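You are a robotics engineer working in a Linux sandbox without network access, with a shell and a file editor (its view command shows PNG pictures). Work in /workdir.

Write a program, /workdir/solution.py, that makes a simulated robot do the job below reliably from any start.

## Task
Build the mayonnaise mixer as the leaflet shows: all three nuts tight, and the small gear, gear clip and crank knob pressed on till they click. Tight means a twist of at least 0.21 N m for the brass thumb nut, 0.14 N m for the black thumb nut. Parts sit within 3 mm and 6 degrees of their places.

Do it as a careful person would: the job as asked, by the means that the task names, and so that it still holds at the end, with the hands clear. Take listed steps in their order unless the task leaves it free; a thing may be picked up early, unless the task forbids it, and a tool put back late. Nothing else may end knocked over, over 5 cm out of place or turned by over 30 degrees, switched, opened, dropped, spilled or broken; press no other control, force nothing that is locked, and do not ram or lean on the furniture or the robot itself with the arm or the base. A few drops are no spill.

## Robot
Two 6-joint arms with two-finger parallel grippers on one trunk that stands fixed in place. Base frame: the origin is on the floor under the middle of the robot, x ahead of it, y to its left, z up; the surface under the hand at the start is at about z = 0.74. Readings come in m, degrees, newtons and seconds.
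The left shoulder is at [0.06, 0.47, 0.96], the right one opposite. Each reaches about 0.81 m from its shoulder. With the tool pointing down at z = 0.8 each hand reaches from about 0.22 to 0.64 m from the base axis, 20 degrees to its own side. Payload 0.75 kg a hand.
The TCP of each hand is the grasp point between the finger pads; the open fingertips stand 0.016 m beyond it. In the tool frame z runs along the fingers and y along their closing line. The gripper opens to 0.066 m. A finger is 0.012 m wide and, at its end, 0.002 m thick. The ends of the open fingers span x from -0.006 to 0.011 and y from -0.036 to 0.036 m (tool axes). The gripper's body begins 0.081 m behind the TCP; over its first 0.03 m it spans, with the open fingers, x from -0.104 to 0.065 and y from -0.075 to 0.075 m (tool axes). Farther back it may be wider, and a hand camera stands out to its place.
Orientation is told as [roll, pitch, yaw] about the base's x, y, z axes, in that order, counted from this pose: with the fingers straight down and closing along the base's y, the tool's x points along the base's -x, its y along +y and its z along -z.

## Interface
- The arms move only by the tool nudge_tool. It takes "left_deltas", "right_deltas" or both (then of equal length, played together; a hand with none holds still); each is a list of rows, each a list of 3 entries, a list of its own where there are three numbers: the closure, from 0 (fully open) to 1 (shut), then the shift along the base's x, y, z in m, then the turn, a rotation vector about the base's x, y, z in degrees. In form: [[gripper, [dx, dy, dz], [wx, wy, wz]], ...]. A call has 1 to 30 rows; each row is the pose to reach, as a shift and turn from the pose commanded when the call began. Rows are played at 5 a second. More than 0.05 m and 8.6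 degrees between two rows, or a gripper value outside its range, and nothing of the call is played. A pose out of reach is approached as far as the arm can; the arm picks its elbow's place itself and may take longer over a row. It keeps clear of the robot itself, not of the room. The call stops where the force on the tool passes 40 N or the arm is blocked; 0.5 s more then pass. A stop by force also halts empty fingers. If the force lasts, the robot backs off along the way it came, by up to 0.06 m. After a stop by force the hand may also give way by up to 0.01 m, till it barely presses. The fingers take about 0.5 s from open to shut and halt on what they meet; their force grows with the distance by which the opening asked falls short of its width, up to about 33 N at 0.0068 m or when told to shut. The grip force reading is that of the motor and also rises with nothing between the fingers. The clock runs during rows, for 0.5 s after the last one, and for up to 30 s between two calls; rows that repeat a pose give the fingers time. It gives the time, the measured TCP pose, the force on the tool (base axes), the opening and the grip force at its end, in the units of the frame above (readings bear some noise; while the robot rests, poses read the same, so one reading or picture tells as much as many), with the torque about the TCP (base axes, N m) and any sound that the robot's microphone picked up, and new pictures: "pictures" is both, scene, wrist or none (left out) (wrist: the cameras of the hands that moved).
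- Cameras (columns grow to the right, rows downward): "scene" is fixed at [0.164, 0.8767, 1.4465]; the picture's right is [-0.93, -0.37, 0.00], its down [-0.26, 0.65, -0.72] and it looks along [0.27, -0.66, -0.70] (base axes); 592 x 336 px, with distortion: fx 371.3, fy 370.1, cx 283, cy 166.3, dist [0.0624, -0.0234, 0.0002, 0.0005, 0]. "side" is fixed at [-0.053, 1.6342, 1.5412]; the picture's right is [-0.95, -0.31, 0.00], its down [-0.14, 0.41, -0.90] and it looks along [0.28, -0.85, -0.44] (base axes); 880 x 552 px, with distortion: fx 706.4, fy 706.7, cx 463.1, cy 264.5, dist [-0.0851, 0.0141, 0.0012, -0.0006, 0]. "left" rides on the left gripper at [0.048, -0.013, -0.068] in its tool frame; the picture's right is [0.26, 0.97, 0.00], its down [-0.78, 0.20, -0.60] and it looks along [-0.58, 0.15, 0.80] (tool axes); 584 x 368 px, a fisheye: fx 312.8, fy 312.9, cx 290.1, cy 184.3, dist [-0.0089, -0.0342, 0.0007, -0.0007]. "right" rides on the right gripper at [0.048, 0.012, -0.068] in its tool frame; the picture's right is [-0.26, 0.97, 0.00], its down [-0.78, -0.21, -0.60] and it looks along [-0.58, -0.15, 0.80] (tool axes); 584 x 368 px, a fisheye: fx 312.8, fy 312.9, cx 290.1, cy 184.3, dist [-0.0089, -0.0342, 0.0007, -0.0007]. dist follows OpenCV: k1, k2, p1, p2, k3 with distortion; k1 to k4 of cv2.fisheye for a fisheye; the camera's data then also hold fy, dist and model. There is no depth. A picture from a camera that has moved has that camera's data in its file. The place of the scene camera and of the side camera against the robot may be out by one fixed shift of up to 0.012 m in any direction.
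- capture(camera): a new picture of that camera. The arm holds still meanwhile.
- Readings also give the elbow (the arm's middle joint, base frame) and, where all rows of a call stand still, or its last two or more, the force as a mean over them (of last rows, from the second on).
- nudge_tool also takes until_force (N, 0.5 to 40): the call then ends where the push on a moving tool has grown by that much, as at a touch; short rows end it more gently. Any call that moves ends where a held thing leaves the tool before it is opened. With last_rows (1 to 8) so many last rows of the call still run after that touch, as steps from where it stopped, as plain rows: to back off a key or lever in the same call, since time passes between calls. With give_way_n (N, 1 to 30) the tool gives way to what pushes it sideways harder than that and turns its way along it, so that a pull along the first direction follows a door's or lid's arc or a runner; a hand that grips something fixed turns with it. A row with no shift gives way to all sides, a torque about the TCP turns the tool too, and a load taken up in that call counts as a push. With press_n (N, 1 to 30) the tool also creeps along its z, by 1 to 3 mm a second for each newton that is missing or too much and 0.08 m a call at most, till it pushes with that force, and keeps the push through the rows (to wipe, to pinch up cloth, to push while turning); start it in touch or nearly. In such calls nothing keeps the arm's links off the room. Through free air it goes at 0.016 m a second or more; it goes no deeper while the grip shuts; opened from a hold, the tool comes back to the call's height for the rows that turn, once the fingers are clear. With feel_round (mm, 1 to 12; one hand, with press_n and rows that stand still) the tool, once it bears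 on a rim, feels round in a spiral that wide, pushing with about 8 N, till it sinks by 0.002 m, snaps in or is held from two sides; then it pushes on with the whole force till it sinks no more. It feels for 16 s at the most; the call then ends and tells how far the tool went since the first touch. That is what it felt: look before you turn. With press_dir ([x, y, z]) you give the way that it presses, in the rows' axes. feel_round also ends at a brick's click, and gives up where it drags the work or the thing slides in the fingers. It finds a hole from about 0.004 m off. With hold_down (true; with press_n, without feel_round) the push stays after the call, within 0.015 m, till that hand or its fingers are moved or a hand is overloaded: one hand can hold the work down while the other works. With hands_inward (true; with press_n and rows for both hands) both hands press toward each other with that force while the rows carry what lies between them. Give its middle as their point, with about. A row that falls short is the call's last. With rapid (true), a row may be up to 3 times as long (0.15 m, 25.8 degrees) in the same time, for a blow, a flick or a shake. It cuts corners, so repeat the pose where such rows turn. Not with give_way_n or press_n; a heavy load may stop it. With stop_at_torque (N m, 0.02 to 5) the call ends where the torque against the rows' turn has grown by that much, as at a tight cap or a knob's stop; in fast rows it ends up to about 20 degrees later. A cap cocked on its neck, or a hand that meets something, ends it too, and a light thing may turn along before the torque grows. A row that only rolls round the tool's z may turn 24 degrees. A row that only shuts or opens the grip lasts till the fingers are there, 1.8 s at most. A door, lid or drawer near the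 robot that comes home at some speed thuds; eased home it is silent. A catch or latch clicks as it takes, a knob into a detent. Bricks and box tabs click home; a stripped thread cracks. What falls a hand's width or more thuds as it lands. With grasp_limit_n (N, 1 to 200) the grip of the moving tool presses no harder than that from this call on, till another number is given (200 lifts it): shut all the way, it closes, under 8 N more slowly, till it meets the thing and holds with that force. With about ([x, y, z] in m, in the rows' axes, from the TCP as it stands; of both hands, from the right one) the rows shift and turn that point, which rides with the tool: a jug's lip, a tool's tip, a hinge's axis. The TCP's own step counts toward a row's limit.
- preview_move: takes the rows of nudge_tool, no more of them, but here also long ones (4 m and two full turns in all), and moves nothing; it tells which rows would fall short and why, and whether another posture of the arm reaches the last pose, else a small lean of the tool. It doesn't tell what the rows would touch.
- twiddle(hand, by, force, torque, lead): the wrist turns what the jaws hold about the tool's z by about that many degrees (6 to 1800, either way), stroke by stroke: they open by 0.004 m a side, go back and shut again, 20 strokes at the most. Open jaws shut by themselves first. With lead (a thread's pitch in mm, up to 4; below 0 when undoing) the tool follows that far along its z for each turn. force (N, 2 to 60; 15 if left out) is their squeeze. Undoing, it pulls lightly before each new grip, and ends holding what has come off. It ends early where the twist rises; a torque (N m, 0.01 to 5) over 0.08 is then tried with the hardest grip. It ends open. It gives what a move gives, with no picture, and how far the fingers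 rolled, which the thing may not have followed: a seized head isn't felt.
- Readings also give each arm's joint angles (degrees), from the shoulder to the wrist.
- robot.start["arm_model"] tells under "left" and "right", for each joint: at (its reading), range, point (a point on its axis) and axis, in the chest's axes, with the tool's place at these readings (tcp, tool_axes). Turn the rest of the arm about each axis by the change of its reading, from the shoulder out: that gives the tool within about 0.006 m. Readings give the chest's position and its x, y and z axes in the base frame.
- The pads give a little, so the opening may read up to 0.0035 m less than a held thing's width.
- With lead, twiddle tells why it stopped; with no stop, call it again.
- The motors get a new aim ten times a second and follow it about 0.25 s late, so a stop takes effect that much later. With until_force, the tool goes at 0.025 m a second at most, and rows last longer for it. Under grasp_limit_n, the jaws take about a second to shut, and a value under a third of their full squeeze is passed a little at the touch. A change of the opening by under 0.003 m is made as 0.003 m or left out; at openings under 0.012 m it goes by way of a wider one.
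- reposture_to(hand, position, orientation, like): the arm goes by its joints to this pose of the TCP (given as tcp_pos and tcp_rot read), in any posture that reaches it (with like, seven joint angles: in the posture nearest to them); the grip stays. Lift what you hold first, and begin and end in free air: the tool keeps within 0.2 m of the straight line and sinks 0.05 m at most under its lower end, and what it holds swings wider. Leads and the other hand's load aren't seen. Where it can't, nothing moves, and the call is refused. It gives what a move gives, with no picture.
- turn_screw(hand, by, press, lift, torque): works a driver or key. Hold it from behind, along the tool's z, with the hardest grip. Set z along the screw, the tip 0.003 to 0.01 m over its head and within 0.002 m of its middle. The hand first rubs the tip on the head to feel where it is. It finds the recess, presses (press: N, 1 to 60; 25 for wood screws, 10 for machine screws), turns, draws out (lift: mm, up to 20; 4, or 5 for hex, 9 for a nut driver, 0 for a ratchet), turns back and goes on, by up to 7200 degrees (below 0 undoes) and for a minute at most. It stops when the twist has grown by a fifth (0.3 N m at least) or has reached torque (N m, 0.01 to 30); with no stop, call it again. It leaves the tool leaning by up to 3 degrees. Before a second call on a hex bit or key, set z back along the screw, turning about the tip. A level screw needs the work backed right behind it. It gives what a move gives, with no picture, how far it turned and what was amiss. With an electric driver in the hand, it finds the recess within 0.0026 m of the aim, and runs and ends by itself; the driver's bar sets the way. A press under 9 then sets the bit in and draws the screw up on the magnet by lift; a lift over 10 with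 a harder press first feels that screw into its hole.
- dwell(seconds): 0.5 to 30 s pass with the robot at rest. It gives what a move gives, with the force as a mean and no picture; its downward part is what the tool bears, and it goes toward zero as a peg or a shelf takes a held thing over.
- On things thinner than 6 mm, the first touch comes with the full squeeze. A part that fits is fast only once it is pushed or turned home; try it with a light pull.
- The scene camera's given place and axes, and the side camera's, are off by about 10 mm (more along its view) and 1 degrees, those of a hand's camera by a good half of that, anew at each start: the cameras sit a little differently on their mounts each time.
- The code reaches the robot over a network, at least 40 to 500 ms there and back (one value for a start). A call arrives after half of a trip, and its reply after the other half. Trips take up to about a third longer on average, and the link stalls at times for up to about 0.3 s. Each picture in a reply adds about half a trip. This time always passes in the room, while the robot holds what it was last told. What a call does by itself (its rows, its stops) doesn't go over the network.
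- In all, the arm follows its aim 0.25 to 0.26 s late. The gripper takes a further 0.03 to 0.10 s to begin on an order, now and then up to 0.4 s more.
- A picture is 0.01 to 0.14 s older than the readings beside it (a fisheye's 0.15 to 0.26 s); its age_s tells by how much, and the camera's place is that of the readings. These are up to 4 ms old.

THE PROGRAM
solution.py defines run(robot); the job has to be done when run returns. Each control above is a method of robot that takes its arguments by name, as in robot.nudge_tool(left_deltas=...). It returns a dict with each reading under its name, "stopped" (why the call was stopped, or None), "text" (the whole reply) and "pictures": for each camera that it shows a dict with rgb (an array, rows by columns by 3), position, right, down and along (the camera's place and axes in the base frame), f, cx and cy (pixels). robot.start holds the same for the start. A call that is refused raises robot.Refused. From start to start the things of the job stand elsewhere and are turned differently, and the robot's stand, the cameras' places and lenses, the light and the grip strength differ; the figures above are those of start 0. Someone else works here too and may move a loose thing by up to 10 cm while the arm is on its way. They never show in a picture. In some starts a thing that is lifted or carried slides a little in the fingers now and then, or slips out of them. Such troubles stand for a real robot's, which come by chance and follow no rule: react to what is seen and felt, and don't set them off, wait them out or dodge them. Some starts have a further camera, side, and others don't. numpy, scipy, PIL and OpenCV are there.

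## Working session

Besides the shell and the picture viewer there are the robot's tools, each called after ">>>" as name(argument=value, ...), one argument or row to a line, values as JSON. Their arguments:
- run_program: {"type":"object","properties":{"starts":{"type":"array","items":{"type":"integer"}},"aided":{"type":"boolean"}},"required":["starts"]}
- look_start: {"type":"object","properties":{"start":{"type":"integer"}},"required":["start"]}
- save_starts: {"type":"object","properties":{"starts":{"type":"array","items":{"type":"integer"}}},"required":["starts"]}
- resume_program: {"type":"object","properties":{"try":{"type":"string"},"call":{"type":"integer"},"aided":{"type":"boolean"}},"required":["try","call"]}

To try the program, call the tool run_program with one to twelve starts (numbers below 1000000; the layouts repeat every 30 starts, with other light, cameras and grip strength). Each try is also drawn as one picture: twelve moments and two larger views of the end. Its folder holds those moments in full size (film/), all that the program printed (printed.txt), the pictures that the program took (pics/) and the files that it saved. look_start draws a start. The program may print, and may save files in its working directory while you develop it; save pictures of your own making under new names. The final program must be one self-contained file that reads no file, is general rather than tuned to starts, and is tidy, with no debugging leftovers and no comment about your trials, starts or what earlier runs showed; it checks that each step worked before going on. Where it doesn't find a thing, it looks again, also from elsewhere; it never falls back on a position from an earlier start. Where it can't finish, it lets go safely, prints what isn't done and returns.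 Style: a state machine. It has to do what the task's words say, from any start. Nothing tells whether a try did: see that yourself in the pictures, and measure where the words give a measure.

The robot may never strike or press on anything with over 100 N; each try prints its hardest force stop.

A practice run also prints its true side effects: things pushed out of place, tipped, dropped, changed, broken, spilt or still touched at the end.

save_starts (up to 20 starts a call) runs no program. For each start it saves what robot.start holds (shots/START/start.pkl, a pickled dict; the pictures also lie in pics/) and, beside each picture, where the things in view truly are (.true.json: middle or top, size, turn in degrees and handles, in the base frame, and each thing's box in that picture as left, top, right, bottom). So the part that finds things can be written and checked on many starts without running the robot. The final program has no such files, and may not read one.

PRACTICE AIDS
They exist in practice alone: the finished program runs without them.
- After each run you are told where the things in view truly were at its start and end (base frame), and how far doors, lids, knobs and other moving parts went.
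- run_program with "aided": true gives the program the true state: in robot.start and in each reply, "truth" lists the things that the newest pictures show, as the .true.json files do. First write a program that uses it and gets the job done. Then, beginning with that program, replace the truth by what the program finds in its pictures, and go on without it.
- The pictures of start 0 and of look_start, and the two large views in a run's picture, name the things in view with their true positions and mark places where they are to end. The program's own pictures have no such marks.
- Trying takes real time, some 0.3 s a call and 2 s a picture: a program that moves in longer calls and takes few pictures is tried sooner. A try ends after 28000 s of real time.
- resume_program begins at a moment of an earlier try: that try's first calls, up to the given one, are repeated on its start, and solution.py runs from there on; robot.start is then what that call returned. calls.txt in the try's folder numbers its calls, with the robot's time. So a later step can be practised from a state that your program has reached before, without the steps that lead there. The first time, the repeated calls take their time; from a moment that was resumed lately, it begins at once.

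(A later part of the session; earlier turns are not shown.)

```bash
mkdir -p /workdir/dev && cd /workdir && cat > dev/base0.py <<'E'
import numpy as np, pickle, time, os
from scipy.spatial.transform import Rotation as Rot
R0=np.diag([-1.,1.,-1.])
def rpy(r,p,y): return Rot.from_euler('xyz',[r,p,y],degrees=True).as_matrix()@R0
class Rig:
    def __init__(s,robot):
        s.r=robot; s.last=robot.start; s.log=[]
        s.cmd={h:(np.array(s.last[h+'_tcp_pos']),rpy(*s.last[h+'_tcp_rot'])) for h in('left','right')}
        s.g={'left':0.,'right':0.}
    def meas(s,h): return np.array(s.last[h+'_tcp_pos']),rpy(*s.last[h+'_tcp_rot'])
    def rec(s,name,kw,rep):
        if 'left_tcp_pos' in rep: s.last=rep
        s.log.append(dict(name=name,kw=kw,cmd=dict(s.cmd),rep={k:v for k,v in rep.items() if k!='pictures'},pics={c:{k:v for k,v in p.items()} for c,p in rep.get('pictures',{}).items()}))
        return rep
    def call(s,name,**kw): return s.rec(name,kw,getattr(s.r,name)(**kw))
    def move(s,h,p,R=None,g=None,step=0.03,astep=7,hold=1,**kw):
        p0,Ra=s.cmd[h]; R=Ra if R is None else R; p=np.array(p,float)
        if g is not None: s.g[h]=g
        w=Rot.from_matrix(R@Ra.T).as_rotvec(degrees=True)
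        n=int(max(1,np.ceil(np.linalg.norm(p-p0)/step),np.ceil(np.linalg.norm(w)/astep)))
        if n+hold>30:
            s.move(h,(p+p0)/2,Rot.from_rotvec(w/2,degrees=True).as_matrix()@Ra,step=step,astep=astep,hold=0)
            return s.move(h,p,R,step=step,astep=astep,hold=hold,**kw)
        rows=[[s.g[h],list((p-p0)*min(1,(i+1)/n)),list(w*min(1,(i+1)/n))] for i in range(n+hold)]
        s.cmd[h]=(p,R)
        rep=s.call('nudge_tool',**{h+'_deltas':rows},**kw)
        pm,Rm=s.meas(h)
        print(h,'t',rep['t'],'to',np.round(p,4),'err mm',np.round((pm-p)*1000,1),'deg',np.round(Rot.from_matrix(Rm@R.T).as_rotvec(degrees=True),1),'F',rep[h+'_contact_force'],rep['stopped'])
        return rep
    def save(s): pickle.dump(s.log,open('log.pkl','wb'))
E
cat dev/base0.py > solution.py; cat >> solution.py <<'E'
def run(robot):
    g=Rig(robot); print(os.getcwd(), os.listdir('.'))
    t=time.time()
    rep=g.move('left',[0.3,0.4,1.05],rpy(0,0,0)); print(rep['text']); print(time.time()-t)
    for y in (0.13,0.03,-0.06):
        for x,z in ((0.58,0.95),(0.55,0.87)):
            t=time.time()
            rep=g.move('right',[x,y,z],rpy(0,-20,0),pictures='wrist',hold=2); print(time.time()-t)
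    print(rep['text'])
    rep=g.move('right',[0.5,0.04,1.0],rpy(0,-20,0),pictures='wrist',hold=2)
    rep=g.move('right',[0.4,0.04,1.05],rpy(0,20,0),pictures='wrist',hold=2)
    rep=g.move('right',[0.4,0.04,1.05],rpy(0,20,0),g=1,pictures='wrist',hold=4)
    t=time.time();rep=g.call('capture',camera='scene'); print(rep['text'],rep.keys(),time.time()-t)
    rep=g.call('preview_move',right_deltas=[[0,[0.2,0,-0.2],[0,-20,0]],[0,[0.4,0,-0.2],[0,-20,0]]]); print(rep)
    g.save()
E
```

```text
(no output)
```

>>> run_program(
  starts=[0],
  aided=true,
)

```text
start 0: the program ran to its end; ended at 21 s after 12 calls; force stops 0; side effects: none; picture: runs/003_start0/film.png
truly, at the start (base frame, m): mixer jar middle [0.525, 0.238, 0.789], turned -90.0 degrees; beater middle [0.336, 0.233, 0.808], turned 26.0 degrees; splash collar middle [0.545, 0.384, 0.759], turned -7.0 degrees; gear deck middle [0.504, -0.202, 0.785], turned -90.0 degrees; middle gear middle [0.506, -0.262, 0.757], turned 103.0 degrees; large gear middle [0.321, -0.149, 0.763], turned -94.0 degrees; oil dripper middle [0.439, 0.346, 0.778], turned 125.0 degrees; drip needle middle [0.434, 0.469, 0.746], turned 47.0 degrees; lemon dripper middle [0.387, 0.407, 0.778], turned -72.0 degrees; drip needle middle [0.417, 0.585, 0.746], turned 17.0 degrees; brass thumb nut middle [0.3, -0.275, 0.759], turned -39.0 degrees; brass thumb nut middle [0.489, -0.363, 0.75], turned 66.0 degrees; small gear middle [0.545, -0.124, 0.762], turned -90.0 degrees; gear clip middle [0.34, -0.017, 0.759], turned -90.0 degrees; black thumb nut middle [0.34, 0.048, 0.759], turned -90.0 degrees; crank knob middle [0.349, 0.092, 0.762], turned 117.0 degrees
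truly, at the end (base frame, m): mixer jar middle [0.525, 0.238, 0.789], turned -90.0 degrees; beater middle [0.336, 0.233, 0.808], turned 26.0 degrees; splash collar middle [0.545, 0.384, 0.759], turned -7.0 degrees; gear deck middle [0.504, -0.202, 0.785], turned -90.0 degrees; middle gear middle [0.506, -0.262, 0.757], turned 103.0 degrees; large gear middle [0.321, -0.149, 0.763], turned -94.0 degrees; oil dripper middle [0.439, 0.346, 0.778], turned 125.0 degrees; drip needle middle [0.434, 0.469, 0.746], turned 47.0 degrees; lemon dripper middle [0.387, 0.407, 0.778], turned -72.0 degrees; drip needle middle [0.417, 0.585, 0.746], turned 17.0 degrees; brass thumb nut middle [0.3, -0.275, 0.759], turned -39.0 degrees; brass thumb nut middle [0.489, -0.363, 0.75], turned 66.0 degrees; small gear middle [0.545, -0.124, 0.762], turned -90.0 degrees; gear clip middle [0.34, -0.017, 0.759], turned -90.0 degrees; black thumb nut middle [0.34, 0.048, 0.759], turned -90.0 degrees; crank knob middle [0.349, 0.092, 0.762], turned 117.0 degrees
ere)', 'right hand would fall short': 'row 2 (row 2: joint 2 at its end (1 is at the shoulder); short by 0.153 m and 0.0 degrees; no clear posture reaches the last pose from here)', 'truth': [{'name': 'mixer jar', 'centre': [0.525, 0.238, 0.789], 'size': [0.109, 0.109, 0.075], 'yaw': -90.0, 'tilt': 0, 'foot_top_z': [0.752, 0.827]}, {'name': 'beater', 'centre': [0.336, 0.233, 0.808], 'size': [0.073, 0.065, 0.112], 'yaw': 26.0, 'tilt': 0, 'foot_top_z': [0.752, 0.864]}, {'name': 'splash collar', 'centre': [0.545, 0.384, 0.759], 'size': [0.116, 0.116, 0.014], 'yaw': -7.0, 'tilt': 0, 'foot_top_z': [0.752, 0.766]}, {'name': 'gear deck', 'centre': [0.504, -0.202, 0.785], 'size': [0.2, 0.159, 0.042], 'yaw': -90.0, 'tilt': 0, 'foot_top_z': [0.764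, 0.806]}, {'name': 'middle gear', 'centre': [0.506, -0.262, 0.757], 'size': [0.044, 0.044, 0.01], 'yaw': 103.0, 'tilt': 0, 'foot_top_z': [0.752, 0.762]}, {'name': 'large gear', 'centre': [0.321, -0.149, 0.763], 'size': [0.085, 0.085, 0.023], 'yaw': -94.0, 'tilt': 0, 'foot_top_z': [0.752, 0.775]}, {'name': 'oil dripper', 'centre': [0.439, 0.346, 0.778], 'size': [0.03, 0.03, 0.053], 'yaw': 125.0, 'tilt': 0, 'foot_top_z': [0.752, 0.805]}, {'name': 'drip needle', 'centre': [0.434, 0.469, 0.746], 'size': [0.016, 0.016, 0.06], 'yaw': 47.0, 'tilt': 83, 'foot_top_z': [0.732, 0.759]}, {'name': 'lemon dripper', 'centre': [0.387, 0.407, 0.778], 'size': [0.03, 0.03, 0.053], 'yaw': -72.0, 'tilt': 0, 'foot_top_z': [0.752, 0.805]}, {'name': 'drip needle', 'centre': [0.417, 0.585, 0.746], 'size': [0.016, 0.016, 0.06], 'yaw': 17.0, 'tilt': 83, 'foot_top_z': [0.731, 0.76]}, {'name': 'brass thumb nut', 'centre': [0.3, -0.275, 0.759], 'size': [0.03, 0.03, 0.015], 'yaw': -39.0, 'tilt': 0, 'foot_top_z': [0.752, 0.767]}, {'name': 'brass thumb nut', 'centre': [0.489, -0.363, 0.75], 'size': [0.03, 0.03, 0.015], 'yaw': 66.0, 'tilt': 23, 'foot_top_z': [0.735, 0.765]}, {'name': 'small gear', 'centre': [0.545, -0.124, 0.762], 'size': [0.028, 0.03, 0.021], 'yaw': -90.0, 'tilt': 0, 'foot_top_z': [0.752, 0.773]}, {'name': 'gear clip', 'centre': [0.34, -0.017, 0.759], 'size': [0.017, 0.017, 0.014], 'yaw': -90.0, 'tilt': 0, 'foot_top_z': [0.752, 0.766]}, {'name': 'black thumb nut', 'centre': [0.34, 0.048, 0.759], 'size': [0.027, 0.027, 0.015], 'yaw': -90.0, 'tilt': 0, 'foot_top_z': [0.752, 0.767]}, {'name': 'crank knob', 'centre': [0.349, 0.092, 0.762], 'size': [0.023, 0.023, 0.052], 'yaw': 117.0, 'tilt': 84, 'foot_top_z': [0.745, 0.78]}], 'pictures': {}}
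```

```bash
cd /workdir/runs/003_start0; ls . pics film; cut -c1-400 printed.txt; cat calls.txt | cut -c1-200 | head -20
```

```text
.:
calls.txt
film
film.png
log.pkl
pics
printed.txt
solution.py

film:
00_0s.png
01_0s.png
02_6s.png
03_6s.png
04_12s.png
05_12s.png
06_18s.png
07_18s.png
08_21s.png
09_21s.png
10_21s.png
11_21s.png

pics:
000_left.json
000_left.png
000_right.json
000_right.png
000_scene.json
000_scene.png
000_side.json
000_side.png
002_right.json
002_right.png
003_right.json
003_right.png
005_right.json
005_right.png
006_right.json
006_right.png
007_right.json
007_right.png
009_right.json
009_right.png
010_right.json
010_right.png
011_right.json
011_right.png
013_right.json
013_right.png
014_scene.json
014_scene.png
/workdir/runs/003_start0 ['.link', 'solution.py', 'printed.txt', 'pics']
left t 2.1 to [0.3  0.4  1.05] err mm [ 0.4 -1.2  3. ] deg [ 0.  -0.1  0.1] F [4.7, -2.1, 3.2] None
t: 2.1
left_tcp_pos: [0.3004, 0.3988, 1.053]
left_tcp_rot: [0.0, -0.1, 0.1]
left_contact_force: [4.7, -2.1, 3.2]
left_torque: [0.05, 0.13, 0.12]
left_opening: 0.066
left_grasp_force: 0.1
left_joint angles: [16.5, -20.5, 0.0, 112.3, 0.0, 88.2, 16.5]
left_elbow: [0.013, 0.484, 1.262]
right_tcp_pos: [0.3418, -0.0802, 0.9694]
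right_tcp_rot: [-1.1, 0.8, 0.3]
right_contact_force: [-2.2, -2.8, -1.8]
right_torque: [0.09, -0.03, 0.0]
right_opening: 0.066
right_grasp_force: 0.1
right_joint angles: [54.1, 26.6, 0.0, 69.6, 0.1, 85.2, 53.7]
right_elbow: [0.17, -0.3179, 1.2019]
left joints allow a turn about the tool's z of: [190.0, -160.0]
chest position: [-0.0001, -0.0, 0.9599]
chest axes: [[1.0, 0.0, 0.0], [0.0, 1.0, 0.0], [0.0, 0.0, 1.0]]
1.872624158859253
right t 3.7 to [0.58 0.13 0.95] err mm [-163.6 -140.6    8.5] deg [-1.2 14.5  0.6] F [-1.8, -0.9, -1.2] None
2.2911951541900635
right t 5.7 to [0.55 0.13 0.87] err mm [-162.6 -145.1    0.9] deg [-1.2 14.5  0.2] F [9.2, 12.5, -1.0] None
2.7484500408172607
right t 7.8 to [0.58 0.03 0.95] err mm [-159.1 -140.1    5.4] deg [-0.8 14.4 -0.1] F [8.2, 10.4, -0.4] None
3.1109378337860107
right t 9.6 to [0.55 0.03 0.87] err mm [-157.3 -144.4   10.9] deg [-0.4 14.2  0.1] F [5.4, 4.6, 0.2] None
2.3480629920959473
right t 11.8 to [ 0.58 -0.06  0.95] err mm [-160.2 -138.9    8.2] deg [-0.5 14.4  0.1] F [7.0, 6.9, 0.2] None
2.476121425628662
right t 13.6 to [ 0.55 -0.06  0.87] err mm [-160.3 -142.    19.5] deg [ 0.2 13.7  0.1] F [3.0, 1.5, 1.7] None
2.154869556427002
t: 13.6
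left_tcp_pos: [0.2993, 0.3992, 1.0523]
left_tcp_rot: [0.0, 0.0, 0.1]
left_contact_force: [2.5, -0.9, 1.6]
left_mean force: [3.23, -1.89, 1.36]
left_torque: [0.05, 0.05, 0.06]
left_opening: 0.066
left_grasp_force: 0.1
left_joint angles: [16.4, -20.7, 0.0, 112.6, 0.0, 88.1, 16.5]
left_elbow: [0.0121, 0.484, 1.2619]
right_tcp_pos: [0.3897, -0.202, 0.8895]
right_tcp_rot: [0.2, -6.3, 0.1]
right_contact_force: [3.0, 1.5, 1.7]
right_mean force: [3.02, 1.54, 1.15]
right_torque: [-0.07, 0.13, 0.06]
right_opening: 0.066
right_grasp_force: 0.1
right_joint angles: [40.9, 16.8, 0.0, 101.4, -4.6, 57.0, 43.1]
right_elbow: [0.1691, -0.376, 1.23]
right joints allow a turn about the tool's z of: [130.0, -210.0]
chest position: [-0.0001, -0.0, 0.9599]
chest axes: [[1.0, 0.0, 0.0], [0.0, 1.0, 0.0], [0.0, 0.0, 1.0]]
right t 15.9 to [0.5  0.04 1.  ] err mm [-160.7 -143.9   14.4] deg [-0.3 14.   0.2] F [-5.1, -8.1, -2.3] None
right t 18.3 to [0.4  0.04 1.05] err mm [-162.3 -140.9   16.7] deg [-0.3 13.3  0.3] F [-6.0, -7.1, -4.0] None
right t 20.5 to [0.4  0.04 1.05] err mm [-162.4 -141.    16.4] deg [-0.4 13.6  0.2] F [-3.2, -2.8, -0.2] None
taken dict_keys(['stopped', 'text', 'taken', 'truth', 'pictures']) 0.8343522548675537
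{'stopped': None, 'text': 'right hand would fall short: row 2 (row 2: joint 2 at its end (1 is at the shoulder); short by 0.153 m and 0.0 degrees; no clear posture reaches the last pose from here)', 'right hand would fall short': 'row 2 (row 2: joint 2 at its end (1 is at the shoulder); short by 0.153 m and 0.0 degrees; no clear posture reaches the last pose from here)', 'truth': [{'name': 'mixer 
1 2.1 s nudge_tool
2 3.7 s nudge_tool
3 5.7 s nudge_tool
4 7.8 s nudge_tool
5 9.6 s nudge_tool
6 11.8 s nudge_tool
7 13.6 s nudge_tool
8 15.9 s nudge_tool
9 18.3 s nudge_tool
10 20.5 s nudge_tool
11 20.8 s capture
12 21.1 s preview_move
```

```bash
cd /workdir/runs/003_start0; python3 - <<'E'
import pickle
L=pickle.load(open('log.pkl','rb'))
print(L[1]['rep']['text']); print([k for k in L[1]['rep']])
E
```

```text
t: 3.7
left_tcp_pos: [0.2999, 0.3989, 1.0528]
left_tcp_rot: [0.0, -0.1, 0.1]
left_contact_force: [4.3, -2.4, 1.8]
left_torque: [0.08, 0.11, 0.09]
left_opening: 0.066
left_grasp_force: 0.1
left_joint angles: [16.5, -20.6, 0.0, 112.4, 0.0, 88.2, 16.5]
left_elbow: [0.0121, 0.484, 1.2619]
right_tcp_pos: [0.4164, -0.0106, 0.9585]
right_tcp_rot: [-1.1, -5.5, 0.8]
right_contact_force: [-1.8, -0.9, -1.2]
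right_torque: [-0.06, 0.12, 0.0]
right_opening: 0.066
right_grasp_force: 0.1
right_joint angles: [53.9, 58.7, 0.0, 13.3, -5.2, 105.5, 51.7]
right_elbow: [0.2289, -0.2381, 1.065]
right hand out of reach, approached as far as the arm can: row 4 (row 4: the arm is stretched; short by 0.012 m and 1.0 degrees)
right joints allow a turn about the tool's z of: [120.0, -220.0]
chest position: [-0.0001, -0.0, 0.9599]
chest axes: [[1.0, 0.0, 0.0], [0.0, 1.0, 0.0], [0.0, 0.0, 1.0]]
['stopped', 'text', 't', 'left_tcp_pos', 'left_tcp_rot', 'left_contact_force', 'left_torque', 'left_opening', 'left_grasp_force', 'left_joint angles', 'left_elbow', 'right_tcp_pos', 'right_tcp_rot', 'right_contact_force', 'right_torque', 'right_opening', 'right_grasp_force', 'right_joint angles', 'right_elbow', 'right hand out of reach, approached as far as the arm can', "right joints allow a turn about the tool's z of", 'chest position', 'chest axes', 'truth']
```

```bash
cd /workdir && cat >> dev/base0.py <<'E'
SH={'left':np.array([0.06,0.47,0.96]),'right':np.array([0.06,-0.47,0.96])}
def radial(h,p,tilt,roll=0):
    """tool leaning outward from the shoulder by tilt, camera on the shoulder's side at roll 0"""
    a=np.degrees(np.arctan2(p[1]-SH[h][1],p[0]-SH[h][0]))
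    return rpy(0,-tilt,a)@Rot.from_euler('z',roll,degrees=True).as_matrix()
def slack(h,p,R): return 0.6055-np.linalg.norm(np.array(p)-0.2*R[:,2]-SH[h])
E
cat dev/base0.py > solution.py; cat >> solution.py <<'E'
def run(robot):
    g=Rig(robot)
    g.move('right',[0.3,-0.35,1.0],rpy(0,0,0))
    def look(h,p,tilt,roll=0,gr=None):
        R=radial(h,p,tilt,roll); print('slack',slack(h,p,R))
        rep=g.move(h,p,R,pictures='wrist',hold=2,g=gr)
        if 'reach' in rep['text']: print(rep['text'])
    look('left',[0.55,0.2,1.05],30,-20)
    look('left',[0.62,0.17,0.97],35,-25)
    look('left',[0.62,0.08,0.97],42,-30)
    look('left',[0.62,0.0,0.97],50,-30)
    look('left',[0.62,0.0,0.9],50,-30)
    look('left',[0.62,0.17,0.88],35,-25)
    look('left',[0.45,0.2,1.0],0,0)
    look('left',[0.42,0.08,0.98],0,0)
    look('left',[0.42,0.08,0.98],0,0,1)
    g.save()
E
```

```text
(no output)
```

>>> run_program(
  starts=[0],
)

```text
start 0: the program ran to its end; ended at 22 s after 10 calls; force stops 0; side effects: none; picture: runs/004_start0/film.png
truly, at the start (base frame, m): mixer jar middle [0.525, 0.238, 0.789], turned -90.0 degrees; beater middle [0.336, 0.233, 0.808], turned 26.0 degrees; splash collar middle [0.545, 0.384, 0.759], turned -7.0 degrees; gear deck middle [0.504, -0.202, 0.785], turned -90.0 degrees; middle gear middle [0.506, -0.262, 0.757], turned 103.0 degrees; large gear middle [0.321, -0.149, 0.763], turned -94.0 degrees; oil dripper middle [0.439, 0.346, 0.778], turned 125.0 degrees; drip needle middle [0.434, 0.469, 0.746], turned 47.0 degrees; lemon dripper middle [0.387, 0.407, 0.778], turned -72.0 degrees; drip needle middle [0.417, 0.585, 0.746], turned 17.0 degrees; brass thumb nut middle [0.3, -0.275, 0.759], turned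 -39.0 degrees; brass thumb nut middle [0.489, -0.363, 0.75], turned 66.0 degrees; small gear middle [0.545, -0.124, 0.762], turned -90.0 degrees; gear clip middle [0.34, -0.017, 0.759], turned -90.0 degrees; black thumb nut middle [0.34, 0.048, 0.759], turned -90.0 degrees; crank knob middle [0.349, 0.092, 0.762], turned 117.0 degrees
truly, at the end (base frame, m): mixer jar middle [0.525, 0.238, 0.789], turned -90.0 degrees; beater middle [0.336, 0.233, 0.808], turned 26.0 degrees; splash collar middle [0.545, 0.384, 0.759], turned -7.0 degrees; gear deck middle [0.504, -0.202, 0.785], turned -90.0 degrees; middle gear middle [0.506, -0.262, 0.757], turned 103.0 degrees; large gear middle [0.321, -0.149, 0.763], turned -94.0 degrees; oil dripper middle [0.439, 0.346, 0.778], turned 125.0 degrees; drip needle middle [0.434, 0.469, 0.746], turned 47.0 degrees; lemon dripper middle [0.387, 0.407, 0.778], turned -72.0 degrees; drip needle middle [0.417, 0.585, 0.746], turned 17.0 degrees; brass thumb nut middle [0.3, -0.275, 0.759], turned -39.0 degrees; brass thumb nut middle [0.489, -0.363, 0.75], turned 66.0 degrees; small gear middle [0.545, -0.124, 0.762], turned -90.0 degrees; gear clip middle [0.34, -0.017, 0.759], turned -90.0 degrees; black thumb nut middle [0.34, 0.048, 0.759], turned -90.0 degrees; crank knob middle [0.349, 0.092, 0.762], turned 117.0 degrees
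right t 2.9 to [ 0.3  -0.35  1.  ] err mm [1.1 4.  5.1] deg [ 0.5  0.2 -0. ] F [5.3, 4.0, 1.1] None
slack 0.07598691357942355
left t 5.4 to [0.55 0.2  1.05] err mm [-5.1  0.6 -5.2] deg [0.2 0.5 0. ] F [-8.6, 4.9, -2.5] None
slack 0.05666444736234133
left t 7.4 to [0.62 0.17 0.97] err mm [-8.7  1.1 -6.8] deg [ 0.5  0.8 -0.6] F [-10.8, 5.8, -0.3] None
slack 0.034430163035251815
left t 9.4 to [0.62 0.08 0.97] err mm [-0.9  2.6 -6.8] deg [0.3 0.3 0. ] F [-0.8, 1.1, 1.0] None
slack 0.01123522364057894
left t 11.2 to [0.62 0.   0.97] err mm [  0.4   2.6 -11. ] deg [0.3 0.7 0.1] F [-13.5, 11.1, -1.6] None
slack 0.023561368054766718
left t 13.0 to [0.62 0.   0.9 ] err mm [ 0.8  2.7 -3.2] deg [-0.2  0.1  0.4] F [1.3, -2.2, 3.6] None
slack 0.07821355958579734
left t 15.4 to [0.62 0.17 0.88] err mm [ -4.2   2.4 -16.4] deg [0.3 1.1 0. ] F [10.6, -5.5, -2.9] None
slack 0.07389864559991954
left t 18.1 to [0.45 0.2  1.  ] err mm [ -1.    2.7 -12.9] deg [0.4 1.5 0.8] F [-0.6, -0.8, -4.3] None
slack 0.030956703111071127
left t 20.3 to [0.42 0.08 0.98] err mm [-3.9  2.8 -2.4] deg [-0.1  0.9  0.3] F [-9.3, 9.4, -3.0] None
slack 0.030956703111071127
left t 22.1 to [0.42 0.08 0.98] err mm [-3.6  2.4 -2.5] deg [-0.3  0.7  0.1] F [-3.6, 4.9, -1.1] None
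```

```bash
cd /workdir; cat > dev/mont.py <<'E'
import cv2,sys,numpy as np
def mont(files,out,k=1.5,cols=2,rot=True):
    ims=[]
    for f in files:
        im=cv2.imread(f) if isinstance(f,str) else f
        if rot: im=im[::-1,::-1]
        im=cv2.resize(im,None,fx=k,fy=k,interpolation=cv2.INTER_CUBIC)
        if isinstance(f,str): cv2.putText(im,f.split('/')[-1][:-4],(5,18),0,0.6,(0,255,255),2)
        ims.append(im)
    h=max(i.shape[0] for i in ims); w=max(i.shape[1] for i in ims)
    ims=[cv2.copyMakeBorder(i,0,h-i.shape[0],0,w-i.shape[1],0) for i in ims]
    while len(ims)%cols: ims.append(ims[0]*0)
    cv2.imwrite(out,np.vstack([np.hstack(ims[i:i+cols]) for i in range(0,len(ims),cols)]))
if __name__=='__main__':
    mont(sys.argv[5:],sys.argv[1],float(sys.argv[2]),int(sys.argv[3]),int(sys.argv[4]))
E
ls runs/004_start0/pics/*png; python3 dev/mont.py v/a.png 1.6 2 1 $(ls runs/004_start0/pics/*_left.png | sed -n 2,7p)
```

```text
runs/004_start0/pics/000_left.png
runs/004_start0/pics/000_right.png
runs/004_start0/pics/000_scene.png
runs/004_start0/pics/000_side.png
runs/004_start0/pics/002_left.png
runs/004_start0/pics/004_left.png
runs/004_start0/pics/005_left.png
runs/004_start0/pics/006_left.png
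runs/004_start0/pics/008_left.png
runs/004_start0/pics/009_left.png
runs/004_start0/pics/010_left.png
runs/004_start0/pics/012_left.png
runs/004_start0/pics/013_left.png
```

View /workdir/v/a.png

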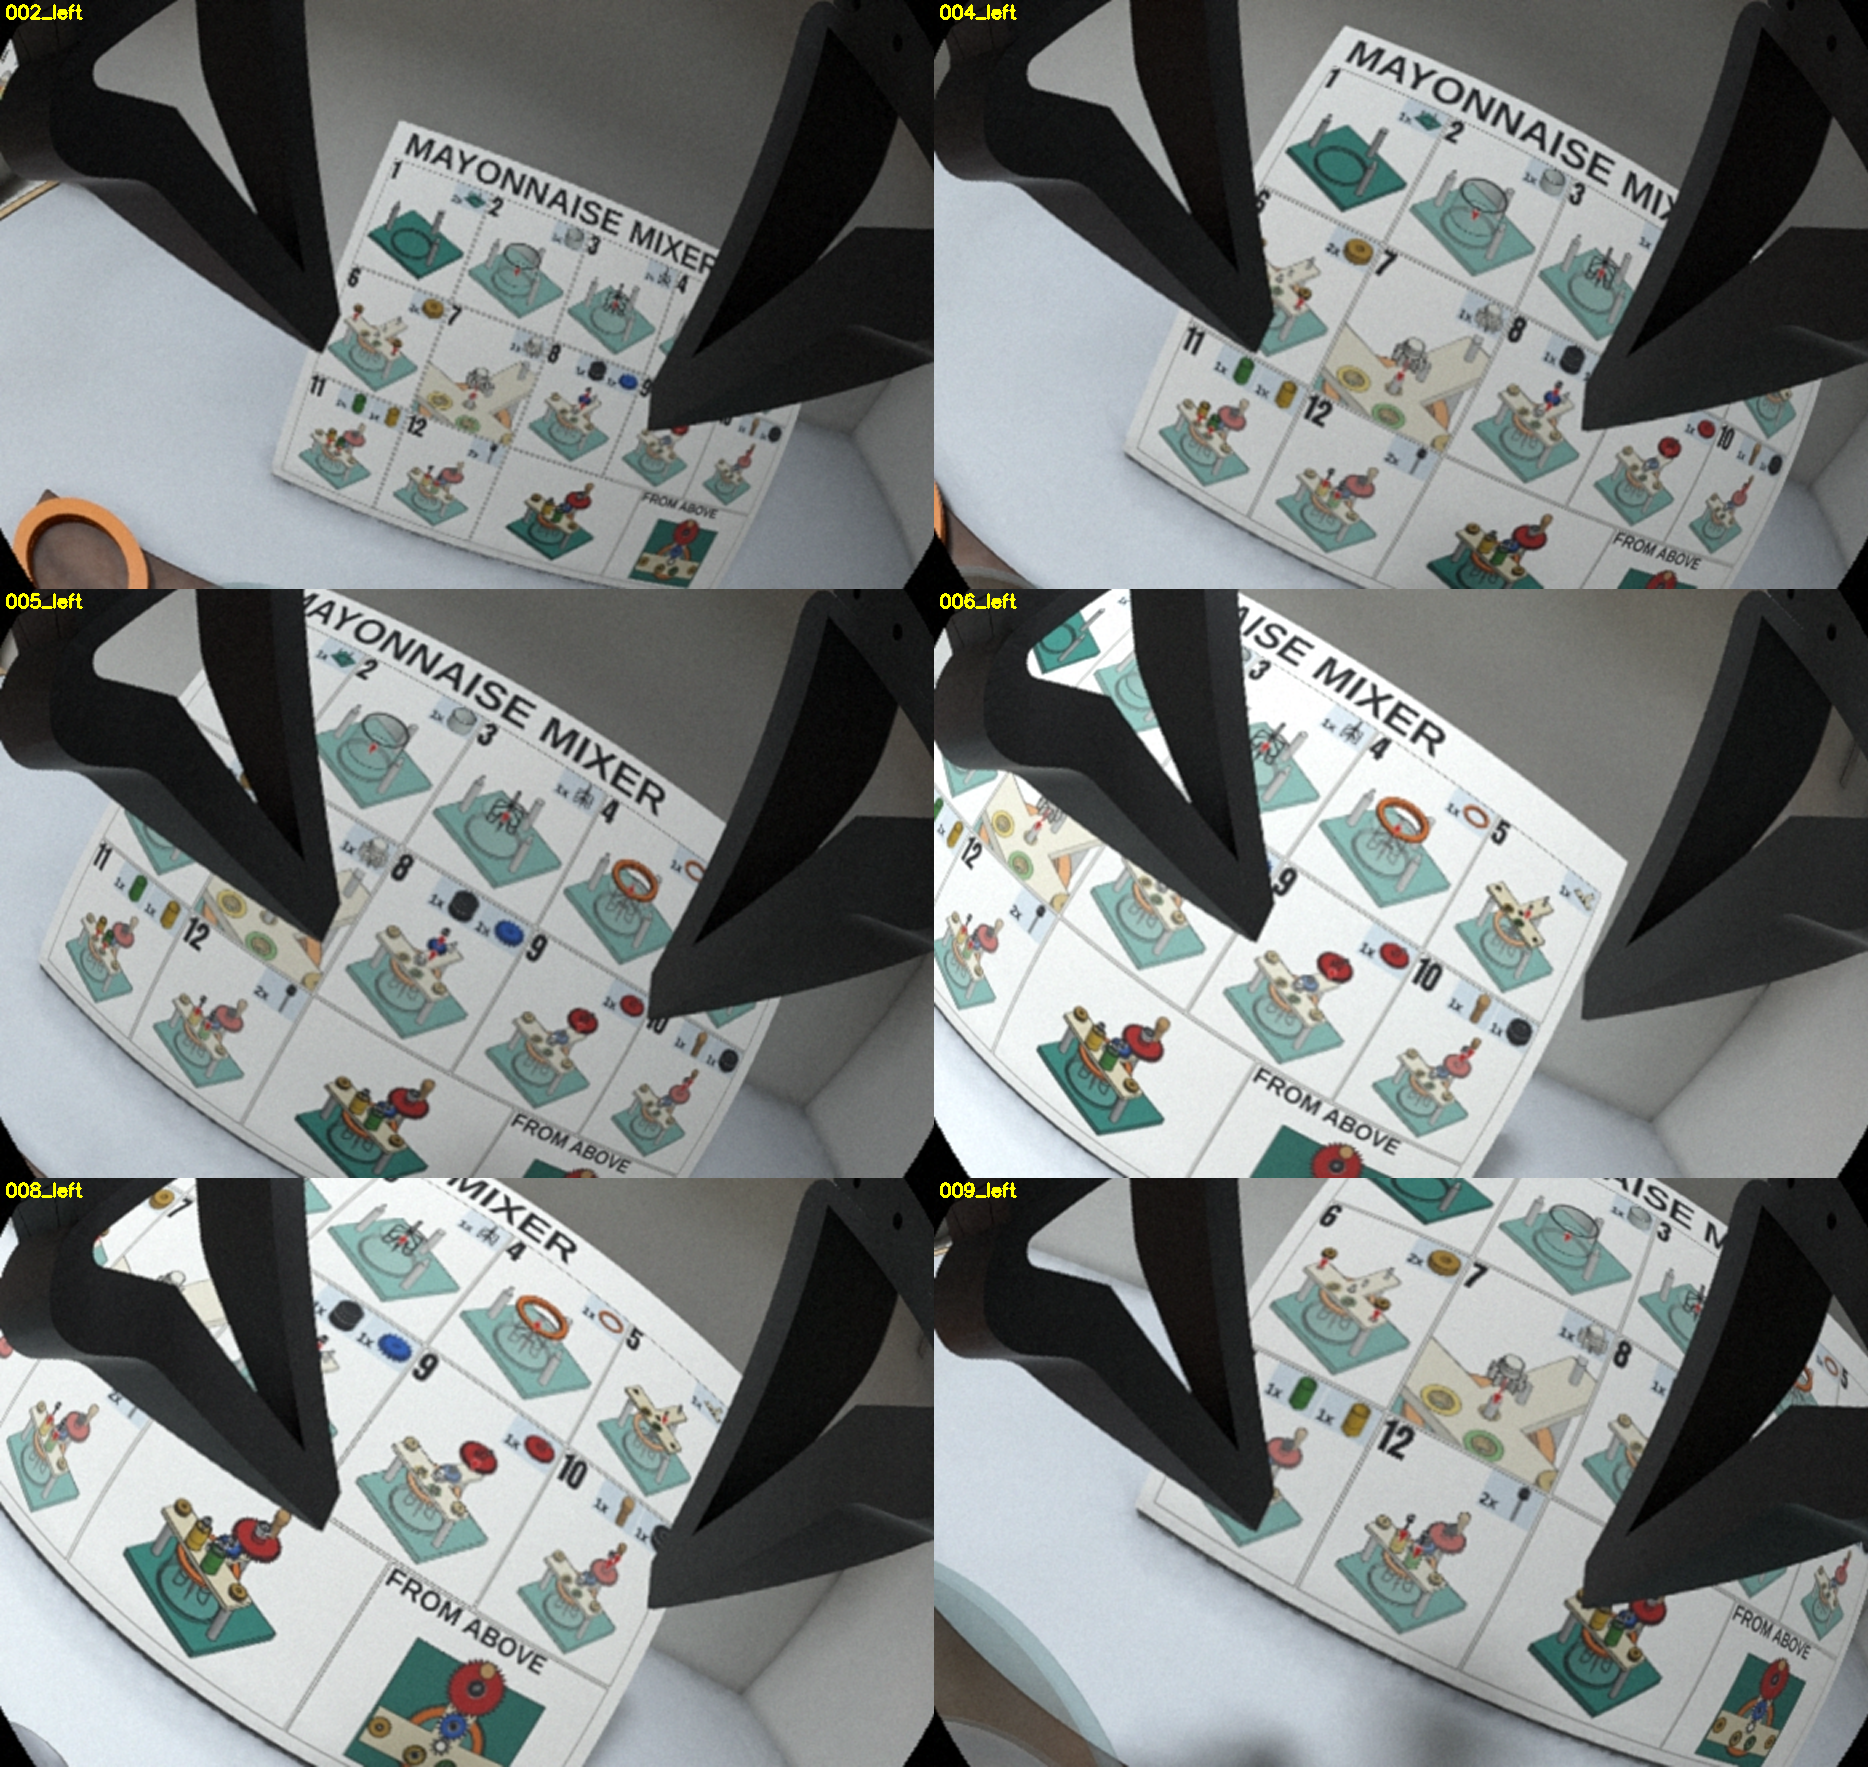

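```bash
cd /workdir
cat >> dev/base0.py <<'E'
L1,L2,L3=np.hypot(.3,.06),.3,.2; OFF=np.arctan2(.06,.3)
CT=np.array([[0,0,1.],[0,1,0],[-1,0,0]])
def Rx(a): c,s=np.cos(a),np.sin(a); return np.array([[1,0,0],[0,c,-s],[0,s,c]])
def Ry(a): c,s=np.cos(a),np.sin(a); return np.array([[c,0,s],[0,1,0],[-s,0,c]])
def Rz(a): c,s=np.cos(a),np.sin(a); return np.array([[c,-s,0],[s,c,0],[0,0,1]])
def fk(h,q):
    A=Rz(q[0]); e=SH[h]+A@Ry(q[1]+OFF)@[0,0,L1]; F=A@Ry(q[1]+q[2]-np.pi/2)
    R=F@Rx(q[3])@Ry(q[4])@Rx(q[5])@CT
    return e+F[:,0]*L2+R[:,2]*L3,R
def ik(h,p,R):
    d=np.array(p)-L3*R[:,2]-SH[h]; D=np.linalg.norm(d)
    if D>=L1+L2: return None
    az=np.arctan2(d[1],d[0]); bend=np.pi-np.arccos((L1**2+L2**2-D*D)/(2*L1*L2))
    q1=np.arctan2(np.hypot(d[0],d[1]),d[2])-np.arccos((L1**2+D*D-L2**2)/(2*L1*D))-OFF; q2=bend+OFF
    M=(Rz(az)@Ry(q1+q2-np.pi/2)).T@R@CT.T
    return np.array([az,q1,q2,np.arctan2(M[1,0],-M[2,0]),np.arccos(np.clip(M[0,0],-1,1)),np.arctan2(M[0,1],M[0,2])])
E
cat dev/base0.py > solution.py; cat >> solution.py <<'E'
def run(robot):
    g=Rig(robot); rng=np.random.default_rng(int(robot.start['left_tcp_pos'][0]*1e4))
    T={t['name']:np.array(t['centre']) for t in robot.start['truth']}
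    B=T['gear deck']+[-0.03,0.24,0.0]
    for h,o,sg in(('left','right',1),('right','left',-1)):
        g.move(o,g.cmd[o][0]*[1,1,0]+[0,0,1.08]); g.move(o,[0.3,-sg*0.42,1.08],rpy(0,0,0))
        n=0
        while n<24:
            p=B+[rng.uniform(-.17,0.03),sg*rng.uniform(-0.03,0.2),rng.uniform(.13,.24)]
            if h=='right' and n>15: p=T['gear deck']+[rng.uniform(-.13,0.0),rng.uniform(-0.08,0.08),rng.uniform(.08,.16)]
            R=Rot.from_rotvec(rng.normal(0,8,3),degrees=True).as_matrix()@radial(h,p,rng.uniform(-15,35),rng.uniform(-80,80))
            if slack(h,p,R)<0.015 or np.degrees(ik(h,p,R)[4])>120 or np.degrees(ik(h,p,R)[4])<20: continue
            cam=p+R@[0.048,0,-0.068]; al=R@[-0.58,0.15*sg,0.8]; tgt=B if not(h=='right' and n>15) else T['gear deck']
            v=tgt-cam
            if v@al/np.linalg.norm(v)<np.cos(np.radians(22)): continue
            rep=g.move(h,p,R,pictures='wrist',hold=2); n+=1
            if 'reach' in rep['text'] or rep['stopped']: print(rep['text']); g.cmd[h]=g.meas(h)
    g.save()
E
```

```text
(no output)
```

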